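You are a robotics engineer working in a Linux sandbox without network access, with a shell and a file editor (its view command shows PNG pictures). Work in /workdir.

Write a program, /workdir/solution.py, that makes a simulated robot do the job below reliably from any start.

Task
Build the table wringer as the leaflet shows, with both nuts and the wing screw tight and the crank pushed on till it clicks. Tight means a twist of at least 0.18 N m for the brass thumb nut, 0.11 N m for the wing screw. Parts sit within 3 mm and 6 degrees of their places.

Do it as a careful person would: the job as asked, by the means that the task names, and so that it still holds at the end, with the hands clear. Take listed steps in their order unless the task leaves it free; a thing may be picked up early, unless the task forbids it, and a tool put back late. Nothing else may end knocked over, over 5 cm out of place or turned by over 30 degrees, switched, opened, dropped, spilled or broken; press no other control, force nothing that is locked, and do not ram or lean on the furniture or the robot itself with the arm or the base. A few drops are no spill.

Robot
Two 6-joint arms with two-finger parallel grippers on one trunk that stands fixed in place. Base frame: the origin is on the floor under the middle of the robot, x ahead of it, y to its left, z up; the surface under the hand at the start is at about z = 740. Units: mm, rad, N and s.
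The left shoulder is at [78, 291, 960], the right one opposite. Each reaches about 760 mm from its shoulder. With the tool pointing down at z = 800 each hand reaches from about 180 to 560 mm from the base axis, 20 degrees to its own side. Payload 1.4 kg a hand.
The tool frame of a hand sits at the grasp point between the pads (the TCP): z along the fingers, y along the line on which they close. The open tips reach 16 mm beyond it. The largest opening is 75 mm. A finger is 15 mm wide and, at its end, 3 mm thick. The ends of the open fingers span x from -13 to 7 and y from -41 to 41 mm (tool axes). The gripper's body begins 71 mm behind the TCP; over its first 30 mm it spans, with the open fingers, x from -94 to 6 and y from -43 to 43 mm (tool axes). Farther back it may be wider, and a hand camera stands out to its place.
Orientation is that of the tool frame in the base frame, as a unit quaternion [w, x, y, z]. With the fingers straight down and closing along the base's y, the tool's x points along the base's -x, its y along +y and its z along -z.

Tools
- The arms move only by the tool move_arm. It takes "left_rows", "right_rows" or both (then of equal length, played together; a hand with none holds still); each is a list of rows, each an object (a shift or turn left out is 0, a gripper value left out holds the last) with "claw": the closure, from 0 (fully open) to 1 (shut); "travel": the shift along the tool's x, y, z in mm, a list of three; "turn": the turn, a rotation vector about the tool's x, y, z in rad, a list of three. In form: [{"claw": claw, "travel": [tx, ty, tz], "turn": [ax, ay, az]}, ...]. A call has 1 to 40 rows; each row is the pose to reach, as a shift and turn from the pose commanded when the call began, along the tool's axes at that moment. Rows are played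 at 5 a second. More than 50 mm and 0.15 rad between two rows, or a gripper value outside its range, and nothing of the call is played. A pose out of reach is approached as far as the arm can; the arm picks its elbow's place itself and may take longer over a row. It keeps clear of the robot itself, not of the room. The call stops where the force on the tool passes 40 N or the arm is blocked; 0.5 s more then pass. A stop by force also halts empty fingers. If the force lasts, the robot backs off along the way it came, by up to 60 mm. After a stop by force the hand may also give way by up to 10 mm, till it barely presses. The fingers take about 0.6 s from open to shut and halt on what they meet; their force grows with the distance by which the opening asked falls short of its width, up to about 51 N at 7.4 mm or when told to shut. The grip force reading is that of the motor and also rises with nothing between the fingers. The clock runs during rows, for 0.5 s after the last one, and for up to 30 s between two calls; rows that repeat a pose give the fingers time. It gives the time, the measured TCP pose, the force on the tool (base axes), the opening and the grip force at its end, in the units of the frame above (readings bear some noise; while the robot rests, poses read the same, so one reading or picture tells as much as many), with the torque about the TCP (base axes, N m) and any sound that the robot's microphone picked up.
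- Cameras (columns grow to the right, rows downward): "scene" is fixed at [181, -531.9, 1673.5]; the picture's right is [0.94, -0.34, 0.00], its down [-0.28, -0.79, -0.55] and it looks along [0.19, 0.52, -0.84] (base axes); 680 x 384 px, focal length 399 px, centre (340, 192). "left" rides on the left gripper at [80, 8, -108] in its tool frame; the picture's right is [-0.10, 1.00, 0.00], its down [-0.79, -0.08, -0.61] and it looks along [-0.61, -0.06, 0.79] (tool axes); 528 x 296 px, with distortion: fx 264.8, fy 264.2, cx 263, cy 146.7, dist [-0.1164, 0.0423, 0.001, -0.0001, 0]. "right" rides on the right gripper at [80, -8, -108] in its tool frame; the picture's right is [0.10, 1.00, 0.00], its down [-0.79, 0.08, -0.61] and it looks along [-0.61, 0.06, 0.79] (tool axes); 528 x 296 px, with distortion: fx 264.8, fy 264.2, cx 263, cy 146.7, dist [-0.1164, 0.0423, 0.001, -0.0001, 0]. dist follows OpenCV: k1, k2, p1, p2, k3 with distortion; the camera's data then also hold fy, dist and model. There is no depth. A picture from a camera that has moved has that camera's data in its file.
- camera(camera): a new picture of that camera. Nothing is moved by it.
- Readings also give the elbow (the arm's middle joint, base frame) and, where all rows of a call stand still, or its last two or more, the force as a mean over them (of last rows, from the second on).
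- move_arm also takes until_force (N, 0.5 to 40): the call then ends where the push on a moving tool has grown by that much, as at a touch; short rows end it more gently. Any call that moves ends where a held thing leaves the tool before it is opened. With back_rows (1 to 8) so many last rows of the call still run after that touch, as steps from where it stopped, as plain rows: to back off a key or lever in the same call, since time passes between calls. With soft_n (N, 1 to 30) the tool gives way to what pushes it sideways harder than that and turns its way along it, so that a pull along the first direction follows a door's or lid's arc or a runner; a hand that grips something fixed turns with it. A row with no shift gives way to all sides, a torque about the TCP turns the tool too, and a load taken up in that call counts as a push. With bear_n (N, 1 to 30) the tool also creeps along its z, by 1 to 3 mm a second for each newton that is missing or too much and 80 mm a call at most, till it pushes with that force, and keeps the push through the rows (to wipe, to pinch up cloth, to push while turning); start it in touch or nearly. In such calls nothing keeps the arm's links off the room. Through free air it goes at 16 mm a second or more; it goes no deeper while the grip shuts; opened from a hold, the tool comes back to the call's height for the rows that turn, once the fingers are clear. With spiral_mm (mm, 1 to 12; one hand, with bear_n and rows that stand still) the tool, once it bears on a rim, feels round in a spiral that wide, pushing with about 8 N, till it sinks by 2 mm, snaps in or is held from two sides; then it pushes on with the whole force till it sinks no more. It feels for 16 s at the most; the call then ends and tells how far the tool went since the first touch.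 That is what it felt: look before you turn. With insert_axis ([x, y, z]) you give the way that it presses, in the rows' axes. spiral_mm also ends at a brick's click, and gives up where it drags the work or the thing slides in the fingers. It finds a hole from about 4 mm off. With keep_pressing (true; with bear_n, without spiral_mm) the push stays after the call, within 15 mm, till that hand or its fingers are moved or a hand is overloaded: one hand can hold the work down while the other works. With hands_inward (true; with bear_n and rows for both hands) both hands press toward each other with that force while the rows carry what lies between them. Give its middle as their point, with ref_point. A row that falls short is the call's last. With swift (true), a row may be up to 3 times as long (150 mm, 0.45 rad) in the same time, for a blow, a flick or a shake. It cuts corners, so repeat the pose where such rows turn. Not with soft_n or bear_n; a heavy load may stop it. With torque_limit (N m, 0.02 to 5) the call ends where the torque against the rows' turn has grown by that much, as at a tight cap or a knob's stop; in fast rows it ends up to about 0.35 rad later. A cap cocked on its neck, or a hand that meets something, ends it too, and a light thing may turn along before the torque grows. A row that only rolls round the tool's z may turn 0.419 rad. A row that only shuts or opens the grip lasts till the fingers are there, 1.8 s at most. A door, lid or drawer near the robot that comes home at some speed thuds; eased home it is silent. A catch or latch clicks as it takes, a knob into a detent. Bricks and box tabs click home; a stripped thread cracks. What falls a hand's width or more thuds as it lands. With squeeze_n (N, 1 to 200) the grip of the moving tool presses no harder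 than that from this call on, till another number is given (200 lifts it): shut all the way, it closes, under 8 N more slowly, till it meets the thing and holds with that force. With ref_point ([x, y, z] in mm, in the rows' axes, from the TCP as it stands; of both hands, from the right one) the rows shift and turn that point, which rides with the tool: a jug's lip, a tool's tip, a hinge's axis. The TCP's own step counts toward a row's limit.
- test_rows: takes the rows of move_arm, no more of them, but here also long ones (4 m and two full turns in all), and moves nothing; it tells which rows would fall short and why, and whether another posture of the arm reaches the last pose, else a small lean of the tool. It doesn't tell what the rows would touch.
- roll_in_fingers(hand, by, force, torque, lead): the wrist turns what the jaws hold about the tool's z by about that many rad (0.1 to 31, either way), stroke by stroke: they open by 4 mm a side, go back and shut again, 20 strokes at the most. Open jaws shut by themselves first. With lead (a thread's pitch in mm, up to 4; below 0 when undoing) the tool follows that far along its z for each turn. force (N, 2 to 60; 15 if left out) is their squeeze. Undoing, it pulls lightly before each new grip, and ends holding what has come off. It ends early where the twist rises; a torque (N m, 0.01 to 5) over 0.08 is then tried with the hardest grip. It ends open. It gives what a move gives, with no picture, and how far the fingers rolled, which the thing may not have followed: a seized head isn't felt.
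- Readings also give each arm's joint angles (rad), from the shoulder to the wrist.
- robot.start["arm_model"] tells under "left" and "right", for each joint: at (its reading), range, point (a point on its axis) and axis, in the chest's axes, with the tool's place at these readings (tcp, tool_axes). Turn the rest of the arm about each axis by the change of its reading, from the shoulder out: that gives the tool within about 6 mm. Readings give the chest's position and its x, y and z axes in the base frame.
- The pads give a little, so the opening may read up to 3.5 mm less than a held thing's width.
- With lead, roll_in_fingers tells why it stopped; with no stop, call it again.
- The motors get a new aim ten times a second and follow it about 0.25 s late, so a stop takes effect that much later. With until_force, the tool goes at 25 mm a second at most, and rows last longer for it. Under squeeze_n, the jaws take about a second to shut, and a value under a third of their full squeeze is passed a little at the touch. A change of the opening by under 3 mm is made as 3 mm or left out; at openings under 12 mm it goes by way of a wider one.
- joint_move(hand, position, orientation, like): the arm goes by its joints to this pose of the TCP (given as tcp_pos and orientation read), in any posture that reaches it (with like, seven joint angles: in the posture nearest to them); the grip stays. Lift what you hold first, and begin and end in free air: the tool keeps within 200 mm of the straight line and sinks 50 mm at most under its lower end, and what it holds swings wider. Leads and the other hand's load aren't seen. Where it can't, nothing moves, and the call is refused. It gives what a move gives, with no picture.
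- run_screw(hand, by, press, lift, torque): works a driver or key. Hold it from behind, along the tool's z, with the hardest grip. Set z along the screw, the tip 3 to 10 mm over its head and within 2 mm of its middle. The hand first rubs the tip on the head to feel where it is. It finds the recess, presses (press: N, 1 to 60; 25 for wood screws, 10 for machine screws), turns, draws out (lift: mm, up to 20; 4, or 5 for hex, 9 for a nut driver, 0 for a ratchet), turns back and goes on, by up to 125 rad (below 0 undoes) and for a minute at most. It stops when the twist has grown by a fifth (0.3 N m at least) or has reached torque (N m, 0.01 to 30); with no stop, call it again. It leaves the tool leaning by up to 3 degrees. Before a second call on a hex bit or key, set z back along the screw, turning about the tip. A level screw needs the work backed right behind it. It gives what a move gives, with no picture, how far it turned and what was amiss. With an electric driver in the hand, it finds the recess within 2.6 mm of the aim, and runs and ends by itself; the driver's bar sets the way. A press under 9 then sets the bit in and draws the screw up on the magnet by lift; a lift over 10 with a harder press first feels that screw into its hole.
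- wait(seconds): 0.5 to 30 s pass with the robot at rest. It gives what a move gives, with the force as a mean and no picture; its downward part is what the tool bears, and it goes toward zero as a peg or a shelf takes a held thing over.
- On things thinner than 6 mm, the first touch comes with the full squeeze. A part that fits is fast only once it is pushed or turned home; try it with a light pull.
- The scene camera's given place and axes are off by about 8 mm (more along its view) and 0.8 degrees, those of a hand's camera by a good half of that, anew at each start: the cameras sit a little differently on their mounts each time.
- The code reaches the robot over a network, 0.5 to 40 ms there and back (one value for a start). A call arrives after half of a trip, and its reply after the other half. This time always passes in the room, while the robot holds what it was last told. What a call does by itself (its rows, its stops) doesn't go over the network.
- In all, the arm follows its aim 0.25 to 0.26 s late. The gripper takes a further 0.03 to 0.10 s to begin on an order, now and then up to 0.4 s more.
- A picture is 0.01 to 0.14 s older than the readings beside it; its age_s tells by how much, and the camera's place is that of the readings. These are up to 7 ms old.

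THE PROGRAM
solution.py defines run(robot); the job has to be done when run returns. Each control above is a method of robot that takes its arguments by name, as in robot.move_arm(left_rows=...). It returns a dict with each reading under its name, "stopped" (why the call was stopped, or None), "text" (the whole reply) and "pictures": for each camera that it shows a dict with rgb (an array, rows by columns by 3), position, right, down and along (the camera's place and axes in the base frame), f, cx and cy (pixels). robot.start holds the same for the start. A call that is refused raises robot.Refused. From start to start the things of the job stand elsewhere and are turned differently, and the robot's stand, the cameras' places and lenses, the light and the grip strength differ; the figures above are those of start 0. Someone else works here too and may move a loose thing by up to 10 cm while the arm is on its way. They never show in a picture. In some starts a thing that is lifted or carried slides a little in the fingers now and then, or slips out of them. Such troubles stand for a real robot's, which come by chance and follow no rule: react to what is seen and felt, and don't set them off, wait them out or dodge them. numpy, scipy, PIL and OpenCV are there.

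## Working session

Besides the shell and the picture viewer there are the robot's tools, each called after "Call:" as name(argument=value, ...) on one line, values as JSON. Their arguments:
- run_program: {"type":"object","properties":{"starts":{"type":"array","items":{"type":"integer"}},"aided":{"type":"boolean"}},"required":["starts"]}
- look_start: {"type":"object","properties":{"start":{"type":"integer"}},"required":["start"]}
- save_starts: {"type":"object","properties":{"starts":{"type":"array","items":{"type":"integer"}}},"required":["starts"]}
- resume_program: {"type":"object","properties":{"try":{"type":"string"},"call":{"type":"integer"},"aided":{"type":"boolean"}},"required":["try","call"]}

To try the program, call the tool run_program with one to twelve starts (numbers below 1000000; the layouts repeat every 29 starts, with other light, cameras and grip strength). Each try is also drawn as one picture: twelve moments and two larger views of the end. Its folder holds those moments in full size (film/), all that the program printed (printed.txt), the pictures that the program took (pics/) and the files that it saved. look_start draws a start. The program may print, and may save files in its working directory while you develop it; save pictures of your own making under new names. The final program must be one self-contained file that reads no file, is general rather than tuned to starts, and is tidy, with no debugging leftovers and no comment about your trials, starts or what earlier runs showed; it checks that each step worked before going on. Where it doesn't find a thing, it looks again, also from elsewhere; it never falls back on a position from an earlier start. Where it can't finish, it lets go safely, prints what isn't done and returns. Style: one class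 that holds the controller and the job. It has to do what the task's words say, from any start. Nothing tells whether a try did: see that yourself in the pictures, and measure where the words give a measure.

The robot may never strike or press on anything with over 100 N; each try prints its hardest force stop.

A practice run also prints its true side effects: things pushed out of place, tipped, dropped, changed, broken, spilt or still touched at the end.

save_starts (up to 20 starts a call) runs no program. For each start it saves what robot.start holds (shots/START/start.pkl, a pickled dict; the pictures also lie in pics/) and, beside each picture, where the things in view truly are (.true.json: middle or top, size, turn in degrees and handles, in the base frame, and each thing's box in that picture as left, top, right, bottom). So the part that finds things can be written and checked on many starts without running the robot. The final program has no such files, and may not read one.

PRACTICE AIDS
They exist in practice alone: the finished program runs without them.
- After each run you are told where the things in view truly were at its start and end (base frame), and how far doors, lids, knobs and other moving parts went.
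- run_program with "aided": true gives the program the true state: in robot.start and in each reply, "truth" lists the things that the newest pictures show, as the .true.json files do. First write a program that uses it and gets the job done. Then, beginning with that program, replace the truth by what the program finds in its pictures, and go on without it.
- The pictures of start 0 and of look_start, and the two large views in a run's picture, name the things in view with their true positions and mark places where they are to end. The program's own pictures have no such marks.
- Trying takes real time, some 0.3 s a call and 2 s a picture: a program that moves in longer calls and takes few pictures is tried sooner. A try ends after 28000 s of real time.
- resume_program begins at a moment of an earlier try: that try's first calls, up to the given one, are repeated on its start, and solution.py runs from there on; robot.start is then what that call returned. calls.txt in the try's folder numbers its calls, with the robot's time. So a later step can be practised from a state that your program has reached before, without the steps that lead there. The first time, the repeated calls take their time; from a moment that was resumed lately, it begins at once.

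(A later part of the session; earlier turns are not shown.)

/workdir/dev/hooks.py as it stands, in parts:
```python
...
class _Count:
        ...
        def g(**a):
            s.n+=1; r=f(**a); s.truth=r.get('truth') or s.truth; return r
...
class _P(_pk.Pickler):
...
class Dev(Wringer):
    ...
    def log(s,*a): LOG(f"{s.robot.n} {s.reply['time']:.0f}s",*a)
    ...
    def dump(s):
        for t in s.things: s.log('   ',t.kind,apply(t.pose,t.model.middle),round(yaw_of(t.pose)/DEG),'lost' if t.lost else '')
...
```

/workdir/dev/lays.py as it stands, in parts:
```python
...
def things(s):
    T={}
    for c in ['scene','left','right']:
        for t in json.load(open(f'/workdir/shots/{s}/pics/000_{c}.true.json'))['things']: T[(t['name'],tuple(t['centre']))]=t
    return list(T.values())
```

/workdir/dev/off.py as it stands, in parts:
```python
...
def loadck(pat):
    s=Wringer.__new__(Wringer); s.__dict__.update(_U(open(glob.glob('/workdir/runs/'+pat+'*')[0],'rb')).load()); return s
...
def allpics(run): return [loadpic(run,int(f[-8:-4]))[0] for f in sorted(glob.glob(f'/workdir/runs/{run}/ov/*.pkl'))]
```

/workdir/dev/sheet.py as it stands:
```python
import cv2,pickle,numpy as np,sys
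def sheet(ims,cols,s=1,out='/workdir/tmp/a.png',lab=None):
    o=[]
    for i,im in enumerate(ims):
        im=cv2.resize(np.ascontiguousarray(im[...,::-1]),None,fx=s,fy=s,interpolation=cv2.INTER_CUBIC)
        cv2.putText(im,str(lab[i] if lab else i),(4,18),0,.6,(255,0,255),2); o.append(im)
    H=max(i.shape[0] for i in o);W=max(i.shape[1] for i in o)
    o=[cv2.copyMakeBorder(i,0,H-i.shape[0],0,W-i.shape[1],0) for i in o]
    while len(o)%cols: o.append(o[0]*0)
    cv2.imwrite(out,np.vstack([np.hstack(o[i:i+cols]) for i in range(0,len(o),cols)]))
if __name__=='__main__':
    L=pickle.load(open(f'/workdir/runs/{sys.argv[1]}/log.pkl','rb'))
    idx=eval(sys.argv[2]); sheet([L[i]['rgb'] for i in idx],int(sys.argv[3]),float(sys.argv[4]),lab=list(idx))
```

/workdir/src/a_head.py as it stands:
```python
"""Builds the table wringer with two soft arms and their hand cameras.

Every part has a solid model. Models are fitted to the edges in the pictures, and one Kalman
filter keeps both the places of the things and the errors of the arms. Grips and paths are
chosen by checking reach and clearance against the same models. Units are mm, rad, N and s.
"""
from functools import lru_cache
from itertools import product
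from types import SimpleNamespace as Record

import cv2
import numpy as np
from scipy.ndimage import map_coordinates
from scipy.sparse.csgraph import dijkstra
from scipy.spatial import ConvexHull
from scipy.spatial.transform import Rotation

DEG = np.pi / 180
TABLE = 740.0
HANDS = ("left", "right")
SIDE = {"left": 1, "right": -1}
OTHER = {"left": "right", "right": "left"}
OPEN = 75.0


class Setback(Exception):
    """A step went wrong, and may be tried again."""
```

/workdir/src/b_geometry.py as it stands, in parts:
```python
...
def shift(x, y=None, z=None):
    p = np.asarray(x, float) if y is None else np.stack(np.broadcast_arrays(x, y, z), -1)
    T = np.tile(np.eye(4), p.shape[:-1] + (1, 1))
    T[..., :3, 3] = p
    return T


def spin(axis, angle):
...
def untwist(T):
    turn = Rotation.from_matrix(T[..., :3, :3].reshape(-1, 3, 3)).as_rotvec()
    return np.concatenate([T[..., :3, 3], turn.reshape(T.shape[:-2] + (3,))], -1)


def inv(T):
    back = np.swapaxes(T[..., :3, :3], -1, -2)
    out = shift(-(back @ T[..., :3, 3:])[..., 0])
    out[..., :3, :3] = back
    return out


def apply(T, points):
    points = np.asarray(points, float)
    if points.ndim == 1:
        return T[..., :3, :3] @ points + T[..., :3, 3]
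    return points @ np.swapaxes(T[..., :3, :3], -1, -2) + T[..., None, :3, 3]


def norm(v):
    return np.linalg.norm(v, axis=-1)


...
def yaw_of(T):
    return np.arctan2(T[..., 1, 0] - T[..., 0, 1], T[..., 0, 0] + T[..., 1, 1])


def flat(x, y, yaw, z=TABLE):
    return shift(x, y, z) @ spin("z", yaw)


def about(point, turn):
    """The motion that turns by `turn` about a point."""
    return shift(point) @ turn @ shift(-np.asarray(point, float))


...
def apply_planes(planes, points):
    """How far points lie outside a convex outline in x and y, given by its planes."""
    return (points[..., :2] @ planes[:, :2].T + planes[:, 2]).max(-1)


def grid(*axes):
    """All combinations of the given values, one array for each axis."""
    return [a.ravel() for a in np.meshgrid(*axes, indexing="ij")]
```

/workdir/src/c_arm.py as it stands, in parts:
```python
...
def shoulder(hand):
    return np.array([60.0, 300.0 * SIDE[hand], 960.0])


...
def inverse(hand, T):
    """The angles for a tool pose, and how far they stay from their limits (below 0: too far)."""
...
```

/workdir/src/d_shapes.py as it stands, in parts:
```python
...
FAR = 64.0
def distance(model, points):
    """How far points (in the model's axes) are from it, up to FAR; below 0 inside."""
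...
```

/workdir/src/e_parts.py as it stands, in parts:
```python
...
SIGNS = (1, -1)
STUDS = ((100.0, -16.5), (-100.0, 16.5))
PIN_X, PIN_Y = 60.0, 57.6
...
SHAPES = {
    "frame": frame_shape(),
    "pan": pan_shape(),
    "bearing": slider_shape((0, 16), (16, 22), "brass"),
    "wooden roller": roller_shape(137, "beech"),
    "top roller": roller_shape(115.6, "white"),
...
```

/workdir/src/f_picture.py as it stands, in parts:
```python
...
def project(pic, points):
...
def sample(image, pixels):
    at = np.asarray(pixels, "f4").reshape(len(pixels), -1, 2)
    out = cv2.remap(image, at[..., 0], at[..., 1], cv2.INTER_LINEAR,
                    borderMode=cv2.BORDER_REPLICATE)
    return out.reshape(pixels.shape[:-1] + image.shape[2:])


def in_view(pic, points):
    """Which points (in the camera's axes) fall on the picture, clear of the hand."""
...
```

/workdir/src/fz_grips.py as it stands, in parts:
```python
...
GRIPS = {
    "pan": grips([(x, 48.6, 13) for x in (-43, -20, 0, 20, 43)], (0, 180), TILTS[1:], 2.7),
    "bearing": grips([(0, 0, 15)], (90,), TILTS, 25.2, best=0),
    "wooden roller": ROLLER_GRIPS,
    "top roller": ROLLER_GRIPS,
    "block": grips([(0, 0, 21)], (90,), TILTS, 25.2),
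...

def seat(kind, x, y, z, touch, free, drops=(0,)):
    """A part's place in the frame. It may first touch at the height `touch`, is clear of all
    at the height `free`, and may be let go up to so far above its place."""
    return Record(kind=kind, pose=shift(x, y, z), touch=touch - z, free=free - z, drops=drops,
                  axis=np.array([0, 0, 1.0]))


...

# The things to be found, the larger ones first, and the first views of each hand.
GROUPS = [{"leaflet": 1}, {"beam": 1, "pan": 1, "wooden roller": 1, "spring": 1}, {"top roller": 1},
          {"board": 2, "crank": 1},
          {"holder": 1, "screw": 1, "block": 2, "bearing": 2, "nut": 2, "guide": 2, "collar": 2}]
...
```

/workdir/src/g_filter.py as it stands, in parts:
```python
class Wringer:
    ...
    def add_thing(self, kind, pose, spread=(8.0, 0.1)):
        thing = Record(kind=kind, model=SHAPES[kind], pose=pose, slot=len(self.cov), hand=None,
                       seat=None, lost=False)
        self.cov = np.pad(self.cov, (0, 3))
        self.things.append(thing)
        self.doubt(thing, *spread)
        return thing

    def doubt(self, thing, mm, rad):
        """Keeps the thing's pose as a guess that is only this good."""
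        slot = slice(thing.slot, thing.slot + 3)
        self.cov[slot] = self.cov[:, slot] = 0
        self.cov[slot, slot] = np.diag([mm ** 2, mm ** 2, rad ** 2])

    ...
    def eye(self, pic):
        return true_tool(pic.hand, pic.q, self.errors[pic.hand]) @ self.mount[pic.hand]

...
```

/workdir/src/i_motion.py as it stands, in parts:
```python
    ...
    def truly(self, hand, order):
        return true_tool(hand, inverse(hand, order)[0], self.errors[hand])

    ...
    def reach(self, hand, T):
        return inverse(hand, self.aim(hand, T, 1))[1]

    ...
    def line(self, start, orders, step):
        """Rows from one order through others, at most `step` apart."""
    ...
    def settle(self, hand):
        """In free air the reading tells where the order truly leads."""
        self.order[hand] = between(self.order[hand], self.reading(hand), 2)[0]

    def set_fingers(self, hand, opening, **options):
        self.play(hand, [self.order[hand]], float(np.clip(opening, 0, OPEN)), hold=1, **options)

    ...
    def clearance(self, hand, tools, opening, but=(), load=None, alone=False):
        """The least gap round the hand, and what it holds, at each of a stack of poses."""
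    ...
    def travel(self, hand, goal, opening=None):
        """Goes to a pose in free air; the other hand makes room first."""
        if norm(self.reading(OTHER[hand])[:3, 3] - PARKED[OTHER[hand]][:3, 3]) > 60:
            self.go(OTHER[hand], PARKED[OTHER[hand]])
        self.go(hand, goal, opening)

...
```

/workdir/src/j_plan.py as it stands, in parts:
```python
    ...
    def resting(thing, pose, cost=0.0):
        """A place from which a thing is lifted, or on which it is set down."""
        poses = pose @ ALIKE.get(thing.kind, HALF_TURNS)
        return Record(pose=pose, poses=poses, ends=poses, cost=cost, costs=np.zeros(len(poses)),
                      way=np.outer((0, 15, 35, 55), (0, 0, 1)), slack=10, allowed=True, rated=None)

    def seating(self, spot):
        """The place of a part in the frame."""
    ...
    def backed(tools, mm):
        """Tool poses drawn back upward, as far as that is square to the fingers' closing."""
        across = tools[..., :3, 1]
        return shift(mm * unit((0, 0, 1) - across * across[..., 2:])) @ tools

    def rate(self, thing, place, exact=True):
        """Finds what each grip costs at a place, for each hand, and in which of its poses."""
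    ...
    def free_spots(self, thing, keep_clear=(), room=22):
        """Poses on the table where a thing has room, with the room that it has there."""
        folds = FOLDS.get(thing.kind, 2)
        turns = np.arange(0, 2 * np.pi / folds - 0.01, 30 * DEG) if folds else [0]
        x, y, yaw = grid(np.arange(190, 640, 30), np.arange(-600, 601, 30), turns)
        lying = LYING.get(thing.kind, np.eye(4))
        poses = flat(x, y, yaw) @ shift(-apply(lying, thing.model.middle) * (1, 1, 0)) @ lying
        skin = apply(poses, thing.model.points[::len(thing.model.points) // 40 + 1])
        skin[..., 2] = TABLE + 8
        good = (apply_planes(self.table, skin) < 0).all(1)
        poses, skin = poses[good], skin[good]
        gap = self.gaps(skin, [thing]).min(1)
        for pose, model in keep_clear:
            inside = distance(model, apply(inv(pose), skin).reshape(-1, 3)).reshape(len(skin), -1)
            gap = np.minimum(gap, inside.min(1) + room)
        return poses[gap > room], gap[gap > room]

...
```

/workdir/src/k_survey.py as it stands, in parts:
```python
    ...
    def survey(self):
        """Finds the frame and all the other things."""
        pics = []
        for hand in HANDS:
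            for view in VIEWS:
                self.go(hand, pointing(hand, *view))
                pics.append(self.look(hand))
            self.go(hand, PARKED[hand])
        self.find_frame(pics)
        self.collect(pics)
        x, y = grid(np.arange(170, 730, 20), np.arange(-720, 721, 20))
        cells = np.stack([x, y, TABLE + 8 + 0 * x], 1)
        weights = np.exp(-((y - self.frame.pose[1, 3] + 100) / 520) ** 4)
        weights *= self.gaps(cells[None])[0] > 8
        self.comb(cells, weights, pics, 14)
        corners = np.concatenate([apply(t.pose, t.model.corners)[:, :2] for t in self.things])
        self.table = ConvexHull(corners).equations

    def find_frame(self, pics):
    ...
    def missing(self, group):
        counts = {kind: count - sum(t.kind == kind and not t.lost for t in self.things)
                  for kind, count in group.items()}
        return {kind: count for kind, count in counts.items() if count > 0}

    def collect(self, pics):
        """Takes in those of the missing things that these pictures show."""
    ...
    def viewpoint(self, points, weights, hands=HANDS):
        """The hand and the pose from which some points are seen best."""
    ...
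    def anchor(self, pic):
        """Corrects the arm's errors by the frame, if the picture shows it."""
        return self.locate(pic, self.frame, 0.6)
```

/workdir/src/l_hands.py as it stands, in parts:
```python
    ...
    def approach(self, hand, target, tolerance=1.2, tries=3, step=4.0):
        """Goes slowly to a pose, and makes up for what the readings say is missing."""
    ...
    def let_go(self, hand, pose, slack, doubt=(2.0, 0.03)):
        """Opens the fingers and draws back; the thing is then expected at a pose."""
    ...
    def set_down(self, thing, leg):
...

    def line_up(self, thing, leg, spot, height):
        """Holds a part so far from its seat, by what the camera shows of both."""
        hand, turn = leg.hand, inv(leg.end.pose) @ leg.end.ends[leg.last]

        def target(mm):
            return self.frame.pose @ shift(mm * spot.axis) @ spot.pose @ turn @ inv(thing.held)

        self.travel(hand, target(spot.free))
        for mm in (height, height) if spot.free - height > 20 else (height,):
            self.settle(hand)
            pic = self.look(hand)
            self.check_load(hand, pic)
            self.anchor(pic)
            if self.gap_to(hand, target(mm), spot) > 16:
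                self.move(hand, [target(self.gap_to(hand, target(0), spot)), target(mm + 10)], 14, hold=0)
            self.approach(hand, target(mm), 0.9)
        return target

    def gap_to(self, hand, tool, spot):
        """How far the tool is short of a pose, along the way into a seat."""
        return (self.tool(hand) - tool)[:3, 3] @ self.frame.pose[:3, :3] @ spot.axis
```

```bash
cd /workdir && cat > src/m_walk.py <<'EOF'
    # -- bringing the frame within reach --------------------------------------------------------

    def workable(self, pose):
        """Whether every part could be put in, with the frame at this pose."""
        kept = self.things, self.frame
        self.frame = thing_at("frame", pose)
        self.things = [self.frame] + [thing for thing in self.things if thing.kind in FIXTURES]
        try:
            for spot in (spot for step in STEPS for spot in step):
                part = thing_at(spot.kind, pose @ spot.pose)
                self.things.append(part)
                if self.rate(part, self.seating(spot)).rated.min() > 4.5:
                    return False
                if spot.kind in THREADS and not self.turning(part, spot):
                    return False
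            return True
        finally:
            self.things, self.frame = kept

    def gaps_round_frame(self, poses, zone):
        """How far each of the things lies outside a zone of the frame at each of some poses."""
        gaps = []
        for thing in self.things:
            points = apply(thing.pose, thing.model.points)
            points = points[points[:, 2] < TABLE + 60]
            if thing is self.frame or thing.lost or not len(points):
                gaps.append(np.full(poses.shape[:-2], FAR))
            else:
                points = points[np.unique((points[:, :2] / 15).round(), True, axis=0)[1]]
                gaps.append(outside(apply(inv(poses), points), zone).min(-1))
        return np.stack(gaps, -1)

    @staticmethod
    def cheek_tools(poses, end, grips):
        """Tool poses that hold one end of the frame, for each of its poses and each grip."""
        return (poses @ spin("z", (end < 0) * np.pi))[..., None, :, :] @ grips.poses

    def walks(self, banned):
        """Series of swings that end at a station, the cheapest first."""
        fixed = np.array([t.kind in FIXTURES or "roller" in t.kind for t in self.things])
        least = np.minimum(self.gaps_round_frame(self.frame.pose, FOOTPRINT) - 4, 16)
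        ends, angles = grid(SIGNS, np.r_[-50:0:5, 5:51:5] * DEG)
        motions = swinging(ends[:, None], angles[:, None], np.linspace(0, 1, 5))
        moves = [k for k in range(len(ends)) if (ends[k], angles[k]) not in banned]
        poses, paths = self.frame.pose[None], np.zeros((1, 0), int)
        touched, found = np.zeros((1, len(fixed)), bool), []
        while len(poses) and paths.shape[1] + 3 < min([walk.cost for walk in found] + [12]):
            node, move = grid(range(len(poses)), range(len(ends)) if paths.size else moves)
            new = poses[node] @ motions[move, -1]
            miss = norm(apply(new, CHEEKS)[:, None] - apply(STATIONS, CHEEKS)).sum(-1).min(1)
            best = np.argsort(miss / 120 + touched[node].sum(1))
            cells = np.c_[new[:, :2, 3] / (8 + 12 * (miss[:, None] > 100)), yaw_of(new) / 0.08]
            best = best[np.sort(np.unique(cells[best].round(), True, axis=0)[1])][:600]
            sweeps = poses[node[best], None] @ motions[move[best]]
            hit = self.gaps_round_frame(sweeps[:, 1:], FOOTPRINT).min(1) < least
            good = ~hit[:, fixed].any(1) & (
                apply_planes(self.table, apply(sweeps, CHEEKS)).max((1, 2)) < -25)
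            tools = [self.cheek_tools(sweeps[good, ::2], ends[move[best[good]], None], grips)
                     for grips in CHEEK_GRIPS]
            tools = shift(0, 0, HEAVE) @ np.concatenate(tools, 2)
            good[good] = np.max([inverse(hand, tools)[1].min(1) for hand in HANDS], (0, 2)) > 0.2
            best = best[good]
            poses, paths = new[best], np.c_[paths[node[best]], move[best]]
            touched = touched[node[best]] | hit[good]
            there = np.flatnonzero(miss[best] < 40)
            for k, hit in zip(there, self.gaps_round_frame(poses[there], WORK_ZONE) <= 0):
                if not hit[fixed].any():
                    found.append(Record(
                        swings=list(zip(ends[paths[k]], angles[paths[k]])), pose=poses[k],
                        in_way=[self.things[i] for i in np.flatnonzero(touched[k] | hit)],
                        cost=paths.shape[1] + (touched[k] | hit).sum() + miss[best[k]] / 15))
        return sorted(found, key=lambda walk: walk.cost)

    def swing_grip(self, end, angle):
        """The hand, the grip and its width that suit a swing best; None if there is none."""
        poses, choices = self.frame.pose @ swinging(end, angle, np.linspace(0, 1, 5)), []
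        for hand, grips in product(HANDS, CHEEK_GRIPS):
            tools = self.cheek_tools(poses, end, grips)
            ends = np.stack([self.backed(tools[0], 75), self.backed(tools[-1], 75)])
            margin = self.reach(hand, np.r_[shift(0, 0, HEAVE) @ tools, ends]).min(0)
            for k in np.flatnonzero(margin > 0.1):
                opening = min(grips.width + 24, OPEN)
                way = np.array([self.backed(tools[0, k], mm) for mm in (0, 20, 45, 75)])
                gap = min(self.clearance(hand, way, opening, alone=True).min(),
                          self.clearance(hand, tools[:, k], opening, [self.frame], alone=True).min())
                if gap > 4:
                    choices.append((min(margin[k], 0.35) - abs(grips.tilts[k]) / 250 + min(gap, 10) / 50,
                                    hand, inv(poses[0]) @ tools[0, k], grips.width))
        return max(choices, key=lambda choice: choice[0])[1:] if choices else None

    def swing(self, end, angle, hand, grip, width):
        """Lifts one end of the frame a little and swings it round the other."""
        opening = min(width + 24, OPEN)
        self.travel(hand, self.backed(self.frame.pose @ grip, 75), opening)
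        self.settle(hand)
        if not self.anchor(self.look(hand)).good:
            self.refind_frame()
            return
        tool = self.frame.pose @ grip
        self.move(hand, self.backed(tool, 16), 12, hold=0)
        self.approach(hand, tool, 2.5, 1)
        self.set_fingers(hand, 0)
        held = inv(self.tool(hand)) @ self.frame.pose
        if width - 4 < self.width(hand) < width + 6:
            way = self.frame.pose @ swinging(end, angle, np.linspace(0, 1, 9)) @ grip
            if self.move(hand, shift(0, 0, HEAVE) @ tool, 6, hold=1):
                self.move(hand, shift(0, 0, HEAVE) @ way, 12)
            lifted = self.truly(hand, self.order[hand])
            self.move(hand, shift(0, 0, tool[2, 3] - lifted[2, 3]) @ lifted, 5)
        self.play(hand, self.line(self.order[hand], [self.reading(hand)], 6))
        pose = self.tool(hand) @ held
        self.frame.pose = flat(*pose[:2, 3], yaw_of(pose))
        self.doubt(self.frame, 7, 0.06)
        self.set_fingers(hand, opening)
        self.settle(hand)
        self.move(hand, self.backed(self.truly(hand, self.order[hand]), np.array([[15], [75]])), [6, 14])
        if not self.anchor(self.look(hand)).good:
            self.refind_frame()

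    def refind_frame(self):
        """Looks at the frame from elsewhere."""
        points = apply(self.frame.pose, self.frame.model.points[::10])
        for attempt in range(4):
            self.doubt(self.frame, 10 + 5 * attempt, 0.08)
            hand, tool = self.viewpoint(points, np.ones(len(points)))
            if hand:
                self.travel(hand, tool, 5)
                if self.anchor(self.look(hand)).good:
                    return
        raise Setback("the frame is not where it should be")

    def clear_away(self, thing, walk):
        """Puts a thing where the frame will not come, and where it can be fetched later."""
        sweep, pose = [], self.frame.pose
        for end, angle in walk.swings:
            sweep += list(pose @ swinging(end, angle, np.linspace(0, 1, 5)))
            pose = sweep[-1]
        poses, gap = self.free_spots(thing, [(np.array(sweep + [pose]), FOOTPRINT), (pose[None], WORK_ZONE)])
        xy = apply(poses, thing.model.middle)[:, :2]
        spans = np.min([abs(norm(xy - shoulder(hand)[:2]) - 330) for hand in HANDS], 0)
        wish = spans + 0.25 * norm(xy - thing.pose[:2, 3]) - 3 * np.minimum(gap, 40)
        start, places = self.rate(thing, self.resting(thing, thing.pose)), []
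        for k in np.argsort(wish)[:40]:
            place, kept = self.resting(thing, poses[k]), self.frame.pose
            self.frame.pose = pose
            later = self.rate(thing, place).rated.min()
            self.frame.pose = kept
            places.append((min((self.rate(thing, place).rated + start.rated).min(), 6) + later, place))
            if places[-1][0] < 1.5:
                break
        if not places:
            raise Setback(f"there is no room for the {thing.kind}")
        place = min(places, key=lambda p: p[0])[1]
        self.set_down(thing, self.bring(thing, place))

    def place_frame(self):
        """Walks the frame, like a cupboard, to where both arms can work on it."""
        banned = []
        for _ in range(30):
            gaps = self.gaps_round_frame(self.frame.pose, WORK_ZONE)
            near = [thing for thing, gap in zip(self.things, gaps) if gap <= 0 and thing.kind in GRIPS]
            if self.workable(self.frame.pose):
                walk = Record(swings=[], in_way=near)
            else:
                walk = next((w for w in self.walks(banned)[:12] if self.workable(w.pose)), None)
            if walk is None:
                raise Setback("no way is found to bring the frame within reach")
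            for thing in walk.in_way:
                self.persist(self.clear_away, thing, walk)
            if not walk.swings:
                return
            grip = self.swing_grip(*walk.swings[0])
            banned = [] if grip else banned + walk.swings[:1]
            if grip:
                self.swing(*walk.swings[0], *grip)
        raise Setback("the frame does not come within reach")

EOF
cat > src/n_job.py <<'EOF'
    # -- putting parts in -----------------------------------------------------------------------

    def bring(self, thing, goal):
        """Picks a thing up with a grip that suits its goal, if need be by way of other places."""
        for _ in range(5):
            leg = self.plan(thing, goal)[0]
            self.pick(thing, leg)
            if leg.end is goal:
                return leg
            self.set_down(thing, leg)
        raise Setback(f"the {thing.kind} does not get nearer to its place")

    def lower(self, hand, target, spot, mm, step):
        """Brings a part down to so far from its seat; tells whether it got there."""
        self.move(hand, target(mm), step, hold=1)
        return self.gap_to(hand, target(mm), spot) < 4.5

    def wiggle(self, hand, target, spot, mm):
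        """Presses a part lightly on what stops it, and moves it round in a spiral."""
        stop = self.gap_to(hand, target(0), spot)
        t = np.linspace(0, 1, 30)
        across = np.c_[np.cos(6 * np.pi * t), np.sin(6 * np.pi * t)] * (2 + 4 * t[:, None])
        shifts = across @ np.roll(np.diag(spot.axis * 0 + 1), -1 - spot.axis.argmax(), 0)[:2]
        self.move(hand, shift(shifts @ self.frame.pose[:3, :3].T) @ target(max(stop - 5, mm - 1)), 10, hold=0)
        return self.lower(hand, target, spot, mm, 3)

    def insert(self, thing, leg, spot):
        """Leads a part past each point at which it may catch, and lets go of it."""
        hand, drop = leg.hand, norm((leg.end.poses - leg.end.ends)[leg.last][:3, 3])
        end = drop if drop else spot.rest - 1.5
        levels = [max(touch - 9, end) for touch in spot.touches if touch > end]
        self.travel(hand, self.seat_target(thing, leg, spot)(spot.free))
        for attempt in range(4):
            target = self.line_up(thing, leg, spot)
            for mm in levels + [end]:
                if self.gap_to(hand, target(mm), spot) > 16:
                    self.move(hand, target(mm + 11), 8, hold=0)
                if not (self.lower(hand, target, spot, mm, 3) or self.wiggle(hand, target, spot, mm)):
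                    break
            else:
                return self.let_go(hand, self.frame.pose @ shift(spot.rest * spot.axis) @ spot.pose
                                   @ inv(leg.end.pose) @ leg.end.ends[leg.last], leg.end.slack)
            self.move(hand, target(spot.touches[0] + 6), 6)
        self.move(hand, target(spot.free), 10)
        raise Setback(f"the {thing.kind} does not go in")

    def turning(self, thing, spot):
        """The hand, the grip and the arc of angles with which a nut or screw is best turned."""
        thread, choices = THREADS[thing.kind], []
        angles = np.arange(144) * 5 * DEG
        for hand, tilt in product(HANDS, (0, 10, 20, 30)):
            grip = grips([(0, 0, thread.height)], (0,), (tilt,), 0, thread.depth).poses[0]
            tools = self.frame.pose @ spot.pose @ spin("z", angles[:72]) @ grip
            good = self.reach(hand, np.stack([tools, shift(0, 0, spot.rest) @ tools])).min(0) > 0.07
            if good.any():
                good[good] = self.clearance(hand, tools[good], thread.opening, [thing], alone=True) > 4
                runs = np.flatnonzero(np.r_[True, ~np.tile(good, 2), True]) - 1
                k = np.diff(runs).argmax()
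                low, high = angles[runs[k] + 1], angles[runs[k + 1] - 1]
                arc = min(high - low, np.pi)
                arc -= (arc + 1e-6) % thread.sector - 1e-6
                choices.append(Record(hand=hand, grip=grip, arc=arc, low=(low + high - arc) / 2,
                                      merit=arc / DEG - tilt, spare=(high - low - arc) / 2))
        best = max(choices, key=lambda choice: choice.merit, default=None)
        return best if best and best.arc > 85 * DEG else None

    def persist(self, action, *arguments):
        return action(*arguments)
EOF
python3 - <<'EOF'
def sub(f,a,b,n=1):
    t=open(f).read(); assert a in t,(f,a); open(f,'w').write(t.replace(a,b,n))
sub('src/b_geometry.py','def grid(*axes):','''def outside(points, zone):
    """How far points lie outside a rectangle (x from, x to, half its width in y)."""
    x, y = points[..., 0], points[..., 1]
    dx, dy = np.maximum(zone[0] - x, x - zone[1]), abs(y) - zone[2]
    return np.where((dx > 0) & (dy > 0), np.hypot(dx, dy), np.maximum(dx, dy))


def grid(*axes):''')
t=open('src/fz_grips.py').read()
a=t.index('def seat(');b=t.index('# The things to be found')
t=t[:a]+'''def seat(kind, x, y, z, touches, free, drops=(0,), rest=0):
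    """A part's place in the frame. It may catch at the heights `touches`, is clear of all at the
    height `free`, and may be let go `drops` above its place; a thread holds it up by `rest`."""
    return Record(kind=kind, pose=shift(x, y, z), touches=np.subtract(touches, z), free=free - z,
                  drops=drops, rest=rest, axis=np.array([0, 0, 1.0]))


STEPS = [
    [seat("pan", 0, 0, 12, (116, 86), 185, (0, 8, 16, 25))],
    [seat("bearing", 100 * s, 0, 56, (173,), 226, (20, 30, 40, 50, 60, 70)) for s in SIGNS],
    [seat("wooden roller", 0, 0, 78, (179, 97), 232, (0, 8))],
    [seat("top roller", 0, 0, 122, (179,), 232)],
    [seat("block", 100 * s, 0, 122, (173,), 226, (12, 18, 26)) for s in SIGNS],
    [seat("spring", 0, 0, 142, (173,), 222)],
    [seat("beam", 0, 0, 173, (217.5,), 232)],
    [seat("collar", *stud, 189, (217.5,), 232) for stud in STUDS],
    [seat("nut", *stud, 201, (217.5,), 232, rest=8.5) for stud in STUDS],
    [seat("screw", 0, 0, 162, (193.1,), 208, rest=8)],
    [seat("board", 0, PIN_Y, 86, (97,), 112), seat("board", 0, -PIN_Y, 86, (116,), 131)],
    [seat("guide", PIN_X * s, -PIN_Y, 98, (116,), 131) for s in SIGNS],
    [Record(kind="crank", pose=shift(120, 0, 78) @ spin("x", -90 * DEG), touches=(17,), free=37,
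            drops=(0,), rest=0, axis=np.array([1.0, 0, 0]))],
]
# Where a threaded part is pinched to be turned, the angle after which it looks the same to the
# fingers, and the twist (N m) to which it is brought.
THREADS = {"nut": Record(height=13, depth=7, opening=42, sector=5 * DEG, twist=0.3),
           "screw": Record(height=51.5, depth=7, opening=64, sector=90 * DEG, twist=0.2)}

# The frame is too heavy to be carried or dragged, but one end of it can be lifted and swung round.
# From these stations (x, y, degrees) the arms reach all of its seats.
STATIONS = np.array([flat(x, y, yaw * DEG) for x, y, yaw in (
    (400, 160, 25), (400, 160, 205), (400, 220, 30), (400, -140, 45), (400, -140, 225))])
CHEEKS = np.array([(100.0, 0, 0), (-100.0, 0, 0)])
CHEEK_GRIPS = (grips([(100, 17 * s, 158) for s in SIGNS], (90, -90), (0, 20, 35), 15),
               grips([(100, 0, 158)], (0, 180), (0, 20, 35), 53.2))
HEAVE = 30
FOOTPRINT, WORK_ZONE = (-124.6, 115, 69.3), (-155, 205, 100)
FIXTURES = ("leaflet", "cradle", "holder")


def swinging(end, angle, shares):
    """The frame's motion while one end swings; it turns on the leading corner of the other."""
    x, y = np.where(end > 0, FOOTPRINT[0], FOOTPRINT[1]), 55 * end * np.sign(angle)
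    return about(np.stack([x, y, 0 * x], -1), spin("z", angle * shares))


def thing_at(kind, pose):
    return Record(kind=kind, model=SHAPES[kind], pose=pose, hand=None, seat=None, lost=False)


'''+t[b:]
open('src/fz_grips.py','w').write(t)
sub('src/g_filter.py','''        thing = Record(kind=kind, model=SHAPES[kind], pose=pose, slot=len(self.cov), hand=None,
                       seat=None, lost=False)
''','''        thing = thing_at(kind, pose)
        thing.slot = len(self.cov)
''')
sub('src/j_plan.py','''        for pose, model in keep_clear:
            inside = distance(model, apply(inv(pose), skin).reshape(-1, 3)).reshape(len(skin), -1)
            gap = np.minimum(gap, inside.min(1) + room)
''','''        for frames, zone in keep_clear:
            for frame in frames:
                gap = np.minimum(gap, outside(apply(inv(frame), skin), zone).min(1) - 5)
''')
t=open('src/l_hands.py').read()
a=t.index('    def line_up(');b=t.index('    def gap_to(')
t=t[:a]+'''    def seat_target(self, thing, leg, spot):
        """A function that gives the tool's pose for any distance of the part from its seat."""
        turn = inv(leg.end.pose) @ leg.end.ends[leg.last]
        return lambda mm: self.frame.pose @ shift(mm * spot.axis) @ spot.pose @ turn @ inv(thing.held)

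    def line_up(self, thing, leg, spot):
        """Holds a part just short of where it may catch, by what the camera shows of both."""
        hand, target, mm = leg.hand, self.seat_target(thing, leg, spot), spot.touches[0] + 4
        for _ in range(2):
            self.settle(hand)
            pic = self.look(hand)
            self.check_load(hand, pic)
            self.anchor(pic)
            gap = self.gap_to(hand, target(mm), spot)
            if gap > 16:
                self.move(hand, [target(mm + gap), target(mm + 10)], 12, hold=0)
            self.approach(hand, target(mm), 0.9)
            if gap < 20:
                break
        return target

'''+t[b:]
open('src/l_hands.py','w').write(t)
EOF
cat > dev/ideal.py <<'EOF'
"""the job's planning on an ideal robot"""
from off import *
class Ideal(Wringer):
    T=0;N=0;V=True
    def say(s,*a):
        if s.V: print(f'{s.T:.0f}s cpu{time.process_time():.0f}',*a,flush=True)
    def reading(s,h): return s.order[h]
    def width(s,h): return s.w[h]
    def play(s,h,orders,opening=None,hold=2,**o):
        orders=list(orders); v=untwist(inv(np.array([s.order[h]]+orders[:-1]))@np.array(orders))
        if not o.get('swift'): assert norm(v[:,:3]).max()<50 and norm(v[:,3:]).max()<.15,v
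        m=inverse(h,np.array(orders))[1].min()
        if m<0: s.say('OUT OF REACH',m,sys._getframe(2).f_code.co_name)
        s.order[h]=orders[-1]; s.T+=.2*(len(orders)+hold)+.5; s.N+=1
        if opening is not None: s.opening[h]=opening; s.w[h]=max(opening,s.expect_w); s.T+=.5
        return True
    def look(s,h): return Record(hand=h)
    def locate(s,*a,**k): return Record(good=True,share=1,count=99)
    def check_load(s,*a,**k): return Record(good=True,share=1,count=99)
    def pick(s,th,leg):
        s.expect_w=GRIPS[th.kind].width; s.picks+=1; return super().pick(th,leg)
    def swing(s,e,a,h,g,w):
        s.expect_w=w; s.say('swing',e,round(a/DEG),h,w); s.swings+=1; super().swing(e,a,h,g,w); s.say('  frame',s.frame.pose[:2,3].round(),round(yaw_of(s.frame.pose)/DEG))
    def plan(s,th,goal):
        L=super().plan(th,goal); g=GRIPS[th.kind]; o=''
        for l in L:
            k=norm((g.poses-l.grip).reshape(-1,16)).argmin(); o+=f' [{l.hand} {l.cost:.1f} t{g.tilts[k]} l{g.leans[k]} -> {l.end.poses[l.last][:3,3].round()}]'
        s.say('plan',th.kind,th.pose[:2,3].round(),o); return L
    def walks(s,b):
        t=time.time(); W=super().walks(b); s.say('walks',len(W),f'{time.time()-t:.1f}s',*[(round(w.cost,1),[(int(e),round(a/DEG)) for e,a in w.swings],[t.kind for t in w.in_way],w.pose[:2,3].round(),round(yaw_of(w.pose)/DEG)) for w in W[:1]]); return W
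def ideal(pat):
    s=loadck(pat); s.__class__=Ideal; s.w=dict(s.opening); s.expect_w=0; s.picks=s.swings=0; s.reply={'stopped':None}; return s
if __name__=='__main__':
    s=ideal(sys.argv[1]); s.place_frame(); s.say('done',s.picks,s.swings)
EOF
cd dev; export OMP_NUM_THREADS=1; timeout 500 python3 ideal.py 023_start58/ck 2>&1 | tail -40 | cut -c1-250
```

```text
0s cpu1 walks 35 0.4s (np.float64(6.1), [(1, 10), (-1, -50)], ['beam', 'spring', 'bearing'], array([404., 153.]), 29)
Traceback (most recent call last):
  File "/workdir/dev/ideal.py", line 34, in <module>
    s=ideal(sys.argv[1]); s.place_frame(); s.say('done',s.picks,s.swings)
                          ~~~~~~~~~~~~~^^
  File "<string>", line 1882, in place_frame
  File "<string>", line 1958, in persist
  File "<string>", line 1865, in clear_away
off.Setback: there is no room for the beam
```

```bash
cd /workdir/dev && export OMP_NUM_THREADS=1 && cat > mosaic.py <<'EOF'
from off import *
def mosaic(r,sc=3):
    s=loadck(r+'/ck'); P=allpics(r)[:16]
    x,y=np.meshgrid(np.arange(900,60,-sc),np.arange(850,-850,-sc),indexing='ij'); X=np.stack([x,y,TABLE+0*x],-1).astype(float)
    acc=np.zeros(x.shape+(3,)); w=np.zeros(x.shape)
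    for p in P:
        Y=apply(inv(s.eye(p)),X.reshape(-1,3)); v=in_view(p,Y); c=sample(p.rgb,project(p,Y).reshape(*x.shape,2)); k=(v/norm(Y)**4).reshape(x.shape); acc+=c*k[...,None]; w+=k
    im=(acc/np.maximum(w,1e-30)[...,None]).astype('u1').copy()
    if s.table is not None: 
        m=(apply_planes(s.table,X)<0).astype('u1'); im[cv2.morphologyEx(m,cv2.MORPH_GRADIENT,np.ones((2,2)))>0]=(255,0,255)
    return im
if __name__=='__main__': sheet([mosaic(f'023_start{n}') for n in (58,60,61,62,63,64,65,66,68)],3,.9,lab=(58,60,61,62,63,64,65,66,68))
EOF
python3 mosaic.py
```

```text
(no output)
```

View /workdir/tmp/a.png

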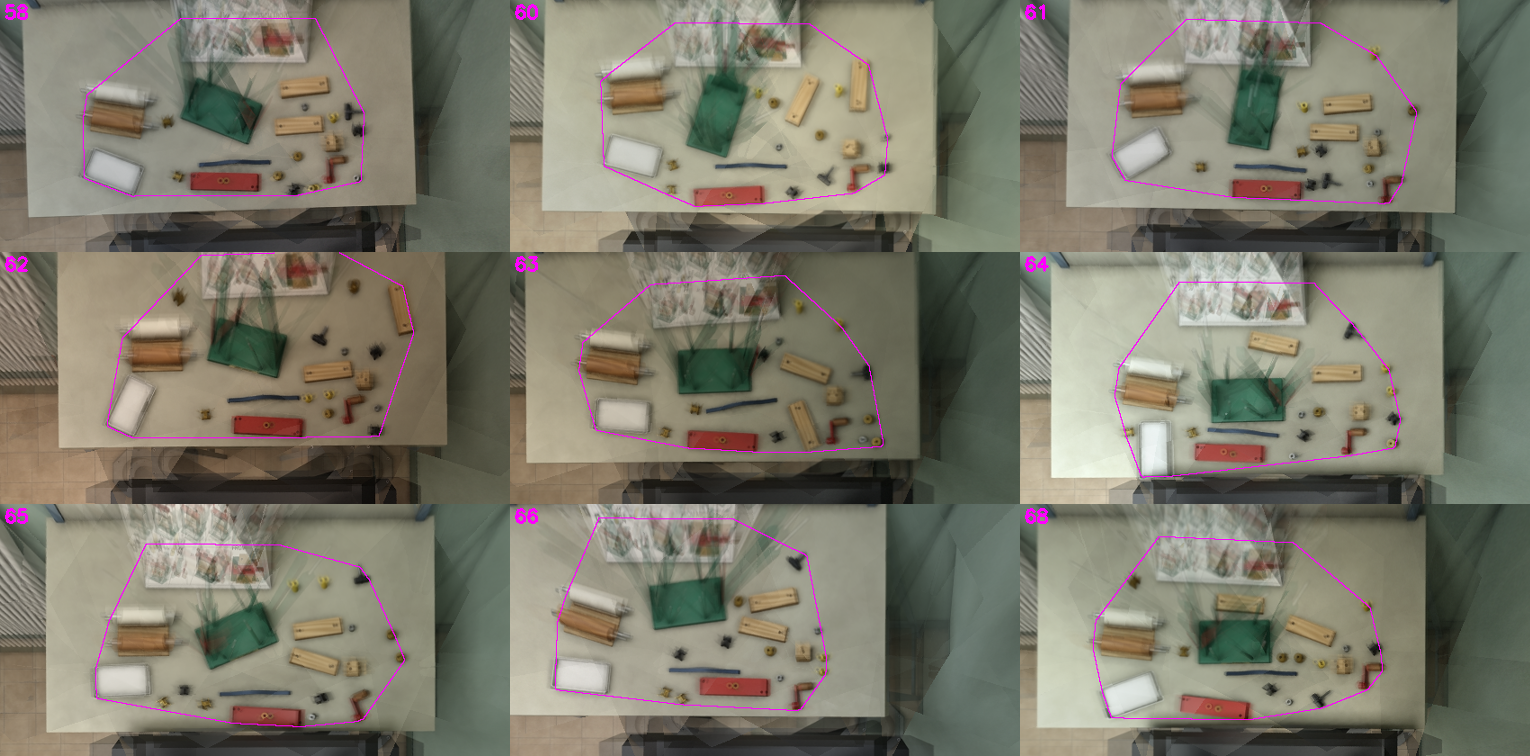

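```bash
cd /workdir && python3 - <<'EOF'
def sub(f,a,b,n=1):
    t=open(f).read(); assert a in t,(f,a); open(f,'w').write(t.replace(a,b,n))
sub('src/k_survey.py','''        corners = np.concatenate([apply(t.pose, t.model.corners)[:, :2] for t in self.things])
        self.table = ConvexHull(corners).equations
''','''        self.table = np.array([self.table_edge(pics, side * DEG) for side in (90, 180, 270)])

    def table_edge(self, pics, side):
        """The first straight step in colour beyond the things on one side, as a plane."""
        corners = np.concatenate([apply(t.pose, t.model.corners) for t in self.things])
        turns = spin("z", side + np.arange(-4, 5) * DEG)
        local = apply(inv(turns), corners[corners[:, 0] < 650])
        out = local[..., 0].max(1)[:, None] + np.arange(-16, 320, 4)
        lengthwise = np.linspace(local[4, :, 1].min(), local[4, :, 1].max(), 16)
        points = np.stack(np.broadcast_arrays(out[..., None], lengthwise, TABLE), -1)
        steps = []
        for pic in pics:
            seen = apply(inv(self.eye(pic)) @ turns[:, None], points)
            tone = np.log(sample(pic.rgb, project(pic, seen)) + 8)
            tone[~in_view(pic, seen)] = np.nan
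            steps.append(tone[:, 4:] - tone[:, :-4])
        steps = np.ma.masked_invalid(np.concatenate(steps, 2))
        size = np.ma.median(abs(steps).max(-1), 2).filled(0) * (steps.count(2)[..., 0] > 8)
        first = np.argmax(size.max(0) > 0.05)
        k, far = np.unravel_index(size[:, first:first + 6].argmax(), size[:, first:first + 6].shape)
        self.dbg = size.max(0)
        return np.r_[turns[k, :2, 0], 12 - out[k, first + far + 2]]
''')
sub('src/a_head.py','from scipy.spatial import ConvexHull\n','')
EOF
cd dev; export OMP_NUM_THREADS=1; python3 - <<'EOF'
from mosaic import *
import mosaic as M
S={}
for n in range(58,70):
    s=loadck(f'023_start{n}/ck'); P=allpics(f'023_start{n}')[:16]; t=time.time(); E=[]
    for a in (90,180,270):
        E.append(s.table_edge(P,a*DEG)); d=s.dbg; f=np.argmax(d>.05); print(n,a,E[-1],'before',d[:max(f-2,1)].max().round(3),'peak',d[f:f+6].max().round(2),end=' | ')
    s.table=np.array(E); S[f'023_start{n}/ck']=s; print(round(-E[0][2]-E[2][2]),round(time.time()-t,1))
M.loadck=S.get
sheet([mosaic(f'023_start{n}',4) for n in range(58,70)],4,.9,lab=range(58,70))
EOF
```

```text
58 90 [   0.      1.   -556.09] before 0.079 peak 0.08 | 58 180 [ -1.     0.   264.96] before 0.049 peak 0.05 | 58 270 [   0.05   -1.   -543.74] before 0.035 peak 0.87 | 1100 0.2
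59 90 [   0.02    1.   -588.04] before 0.023 peak 0.44 | 59 180 [ -1.    -0.03 175.51] before 0.205 peak 0.39 | 59 270 [  -0.     -1.   -686.41] before 0.033 peak 0.56 | 1274 0.2
60 90 [  -0.03    1.   -508.36] before 0.059 peak 0.06 | 60 180 [ -1.     0.03 206.57] before 0.068 peak 0.19 | 60 270 [   0.05   -1.   -576.37] before 0.02 peak 0.46 | 1085 0.3
61 90 [   0.03    1.   -699.47] before 0.04 peak 0.47 | 61 180 [ -1.    -0.02 222.18] before 0.065 peak 0.11 | 61 270 [  -0.     -1.   -593.32] before 0.018 peak 0.64 | 1293 0.2
62 90 [  -0.02    1.   -642.49] before 0.036 peak 0.56 | 62 180 [ -1.    -0.03 273.88] before 0.076 peak 0.14 | 62 270 [   0.03   -1.   -640.15] before 0.028 peak 0.62 | 1283 0.2
63 90 [  -0.02    1.   -778.37] before 0.038 peak 0.55 | 63 180 [ -1.    -0.07 245.58] before 0.119 peak 0.12 | 63 270 [  -0.     -1.   -487.34] before 0.031 peak 0.47 | 1266 0.3
64 90 [   0.      1.   -737.33] before 0.043 peak 0.43 | 64 180 [ -1.     0.   160.89] before 0.523 peak 0.62 | 64 270 [   0.03   -1.   -563.19] before 0.035 peak 0.66 | 1301 0.3
65 90 [  -0.02    1.   -676.86] before 0.022 peak 0.47 | 65 180 [ -1.     0.07 174.61] before 0.395 peak 0.48 | 65 270 [  -0.     -1.   -586.85] before 0.019 peak 0.67 | 1264 0.3
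66 90 [   0.05    1.   -708.44] before 0.052 peak 0.05 | 66 180 [ -1.    0.  210.7] before 0.03 peak 0.47 | 66 270 [  -0.     -1.   -386.83] before 0.027 peak 0.93 | 1095 0.3
67 90 [  -0.07    1.   -680.52] before 0.052 peak 0.06 | 67 180 [ -1.     0.   212.25] before 0.112 peak 0.35 | 67 270 [   0.02   -1.   -390.33] before 0.03 peak 0.98 | 1071 0.2
68 90 [   0.      1.   -781.98] before 0.04 peak 0.41 | 68 180 [ -1.     0.02 179.96] before 0.383 peak 0.59 | 68 270 [   0.02   -1.   -496.12] before 0.034 peak 0.85 | 1278 0.3
69 90 [   0.      1.   -652.06] before 0.045 peak 0.59 | 69 180 [ -1.    -0.02 213.33] before 0.027 peak 0.86 | 69 270 [   0.02   -1.   -628.95] before 0.033 peak 0.75 | 1281 0.2
```

View /workdir/tmp/a.png

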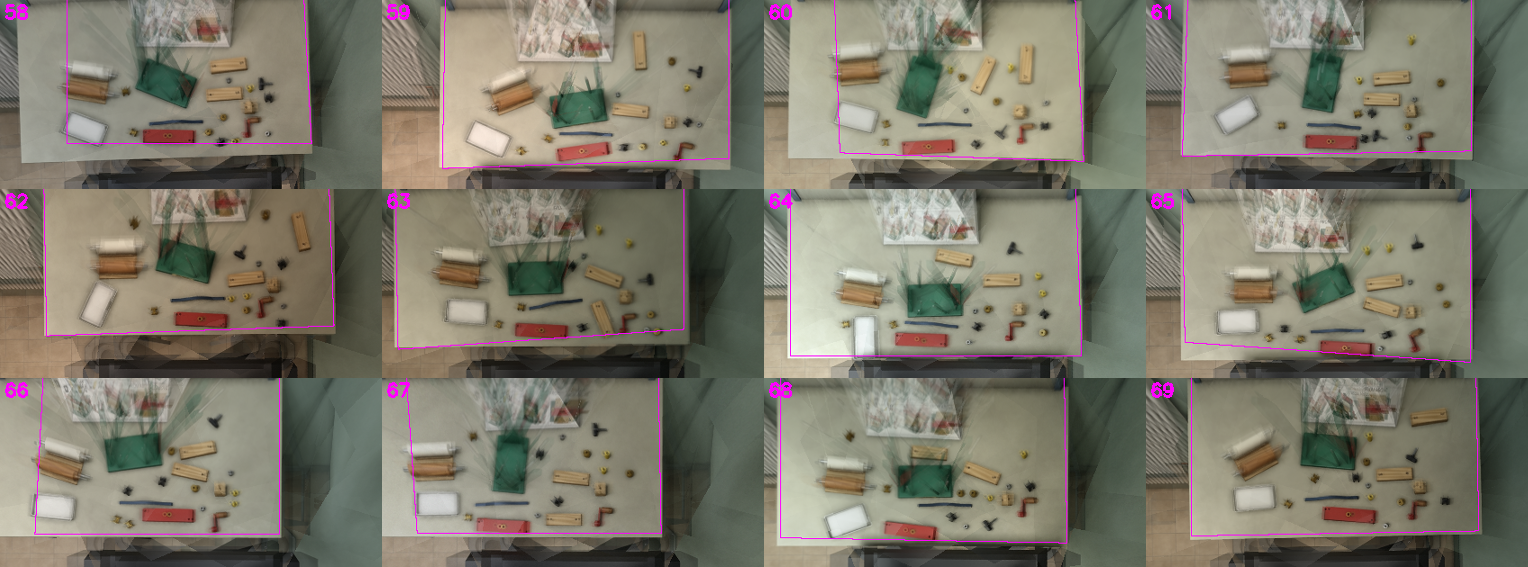

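```bash
cd /workdir && python3 - <<'EOF'
def sub(f,a,b,n=1):
    t=open(f).read(); assert a in t,(f,a); open(f,'w').write(t.replace(a,b,n))
sub('src/k_survey.py','''        first = np.argmax(size.max(0) > 0.05)
        k, far = np.unravel_index(size[:, first:first + 6].argmax(), size[:, first:first + 6].shape)
        self.dbg = size.max(0)
''','''        first = np.argmax(size.max(0) > 0.22)
        size = (size * (size > 0.22))[:, first:first + 14]
        k, far = np.unravel_index(size.argmax(), size.shape)
''')
EOF
cd dev; export OMP_NUM_THREADS=1; cat > fixck.py <<'EOF'
from off import *
for r in sys.argv[1:]:
    s=loadck(r+'/ck'); P=allpics(r); 
    if s.table is None or any(map(s.missing,GROUPS)): s.collect(P[:16])
    s.table=np.array([s.table_edge(P[:16],a*DEG) for a in (90,180,270)]); print(r,s.table.round(2).tolist(),round(-s.table[0,2]-s.table[2,2]),[s.missing(g) for g in GROUPS if s.missing(g)])
    _P(open(glob.glob(f'/workdir/runs/{r}/ck*')[0],'wb')).dump(vars(s))
EOF
python3 fixck.py $(cd ../runs; ls -d 023_*);  timeout 500 python3 ideal.py 023_start58/ck 2>&1 | tail -40 | cut -c1-250; ls -la ../tmp/fmap3*
```

```text
023_start58 [[0.0, 1.0, -756.09], [-1.0, -0.03, 210.92], [0.05, -1.0, -543.74]] 1300 []
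0s cpu1 walks 35 0.4s (np.float64(6.1), [(1, 10), (-1, -50)], ['beam', 'spring', 'bearing'], array([404., 153.]), 29)
Traceback (most recent call last):
  File "/workdir/dev/ideal.py", line 34, in <module>
    s=ideal(sys.argv[1]); s.place_frame(); s.say('done',s.picks,s.swings)
                          ~~~~~~~~~~~~~^^
  File "<string>", line 1901, in place_frame
  File "<string>", line 1977, in persist
  File "<string>", line 1884, in clear_away
off.Setback: there is no room for the beam
-rw-r--r-- 1 agent agent 0 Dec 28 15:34 ../tmp/fmap3.logTraceback (most recent call last):
  File "/workdir/dev/fixck.py", line 6, in <module>
    _P(open(glob.glob(f'/workdir/runs/{r}/ck*')[0],'wb')).dump(vars(s))
    ^^
NameError: name '_P' is not defined. Did you mean: 'P'?
```

```bash
cd /workdir/dev; export OMP_NUM_THREADS=1; sed -i 's/^from off import \*/from off import *\nfrom off import _P/' fixck.py; python3 fixck.py $(cd ../runs; ls -d 023_*);  timeout 400 python3 ideal.py 023_start58/ck 2>&1 | tail -40 | cut -c1-250; ls -la ../tmp/fmap3*
```

```text
023_start58 [[0.0, 1.0, -756.09], [-1.0, -0.03, 210.92], [0.05, -1.0, -543.74]] 1300 []
023_start59 [[0.02, 1.0, -591.77], [-1.0, 0.02, 152.33], [-0.0, -1.0, -686.49]] 1278 []
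023_start60 [[0.03, 1.0, -744.39], [-1.0, 0.0, 202.95], [0.05, -1.0, -576.37]] 1321 []
023_start61 [[0.03, 1.0, -699.47], [-1.0, 0.02, 218.62], [-0.0, -1.0, -593.32]] 1293 []
023_start62 [[-0.02, 1.0, -642.49], [-1.0, 0.0, 268.02], [0.03, -1.0, -640.15]] 1283 []
023_start63 [[-0.02, 1.0, -778.37], [-1.0, -0.02, 217.02], [-0.0, -1.0, -499.34]] 1278 []
023_start64 [[0.0, 1.0, -737.33], [-1.0, 0.0, 160.89], [0.03, -1.0, -567.19]] 1305 []
023_start65 [[-0.02, 1.0, -676.86], [-1.0, 0.0, 144.6], [-0.0, -1.0, -586.85]] 1264 []
023_start66 [[0.0, 1.0, -878.93], [-1.0, 0.0, 210.7], [-0.0, -1.0, -386.83]] 1266 []
023_start67 [[0.0, 1.0, -892.54], [-1.0, 0.0, 212.31], [0.02, -1.0, -390.41]] 1283 []
023_start68 [[0.0, 1.0, -781.98], [-1.0, 0.0, 179.47], [0.02, -1.0, -496.12]] 1278 []
023_start69 [[0.0, 1.0, -652.06], [-1.0, -0.02, 213.33], [0.02, -1.0, -628.95]] 1281 []
0s cpu1 walks 35 0.3s (np.float64(6.1), [(1, 10), (-1, -50)], ['beam', 'spring', 'bearing'], array([404., 153.]), 29)
0s cpu4 plan beam [293. 102.]  [right 2.0 t10 l0 -> [ 370. -420.  740.]]
25s cpu4 plan spring [353.  69.]  [left 2.0 t10 l0 -> [220. 600. 740.]]
55s cpu5 plan bearing [489. 293.]  [left 2.0 t0 l0 -> [400. 330. 740.]]
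74s cpu5 swing 1 10 left 15
96s cpu5   frame [510. 132.] 79
96s cpu5 walks 2 0.0s (np.float64(2.1), [(-1, -50)], [], array([404., 153.]), 29)
96s cpu7 swing -1 -50 left 15
117s cpu7   frame [404. 153.] 29
117s cpu9 done 3 2
-rw-r--r-- 1 agent agent 0 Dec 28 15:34 ../tmp/fmap3.log
```

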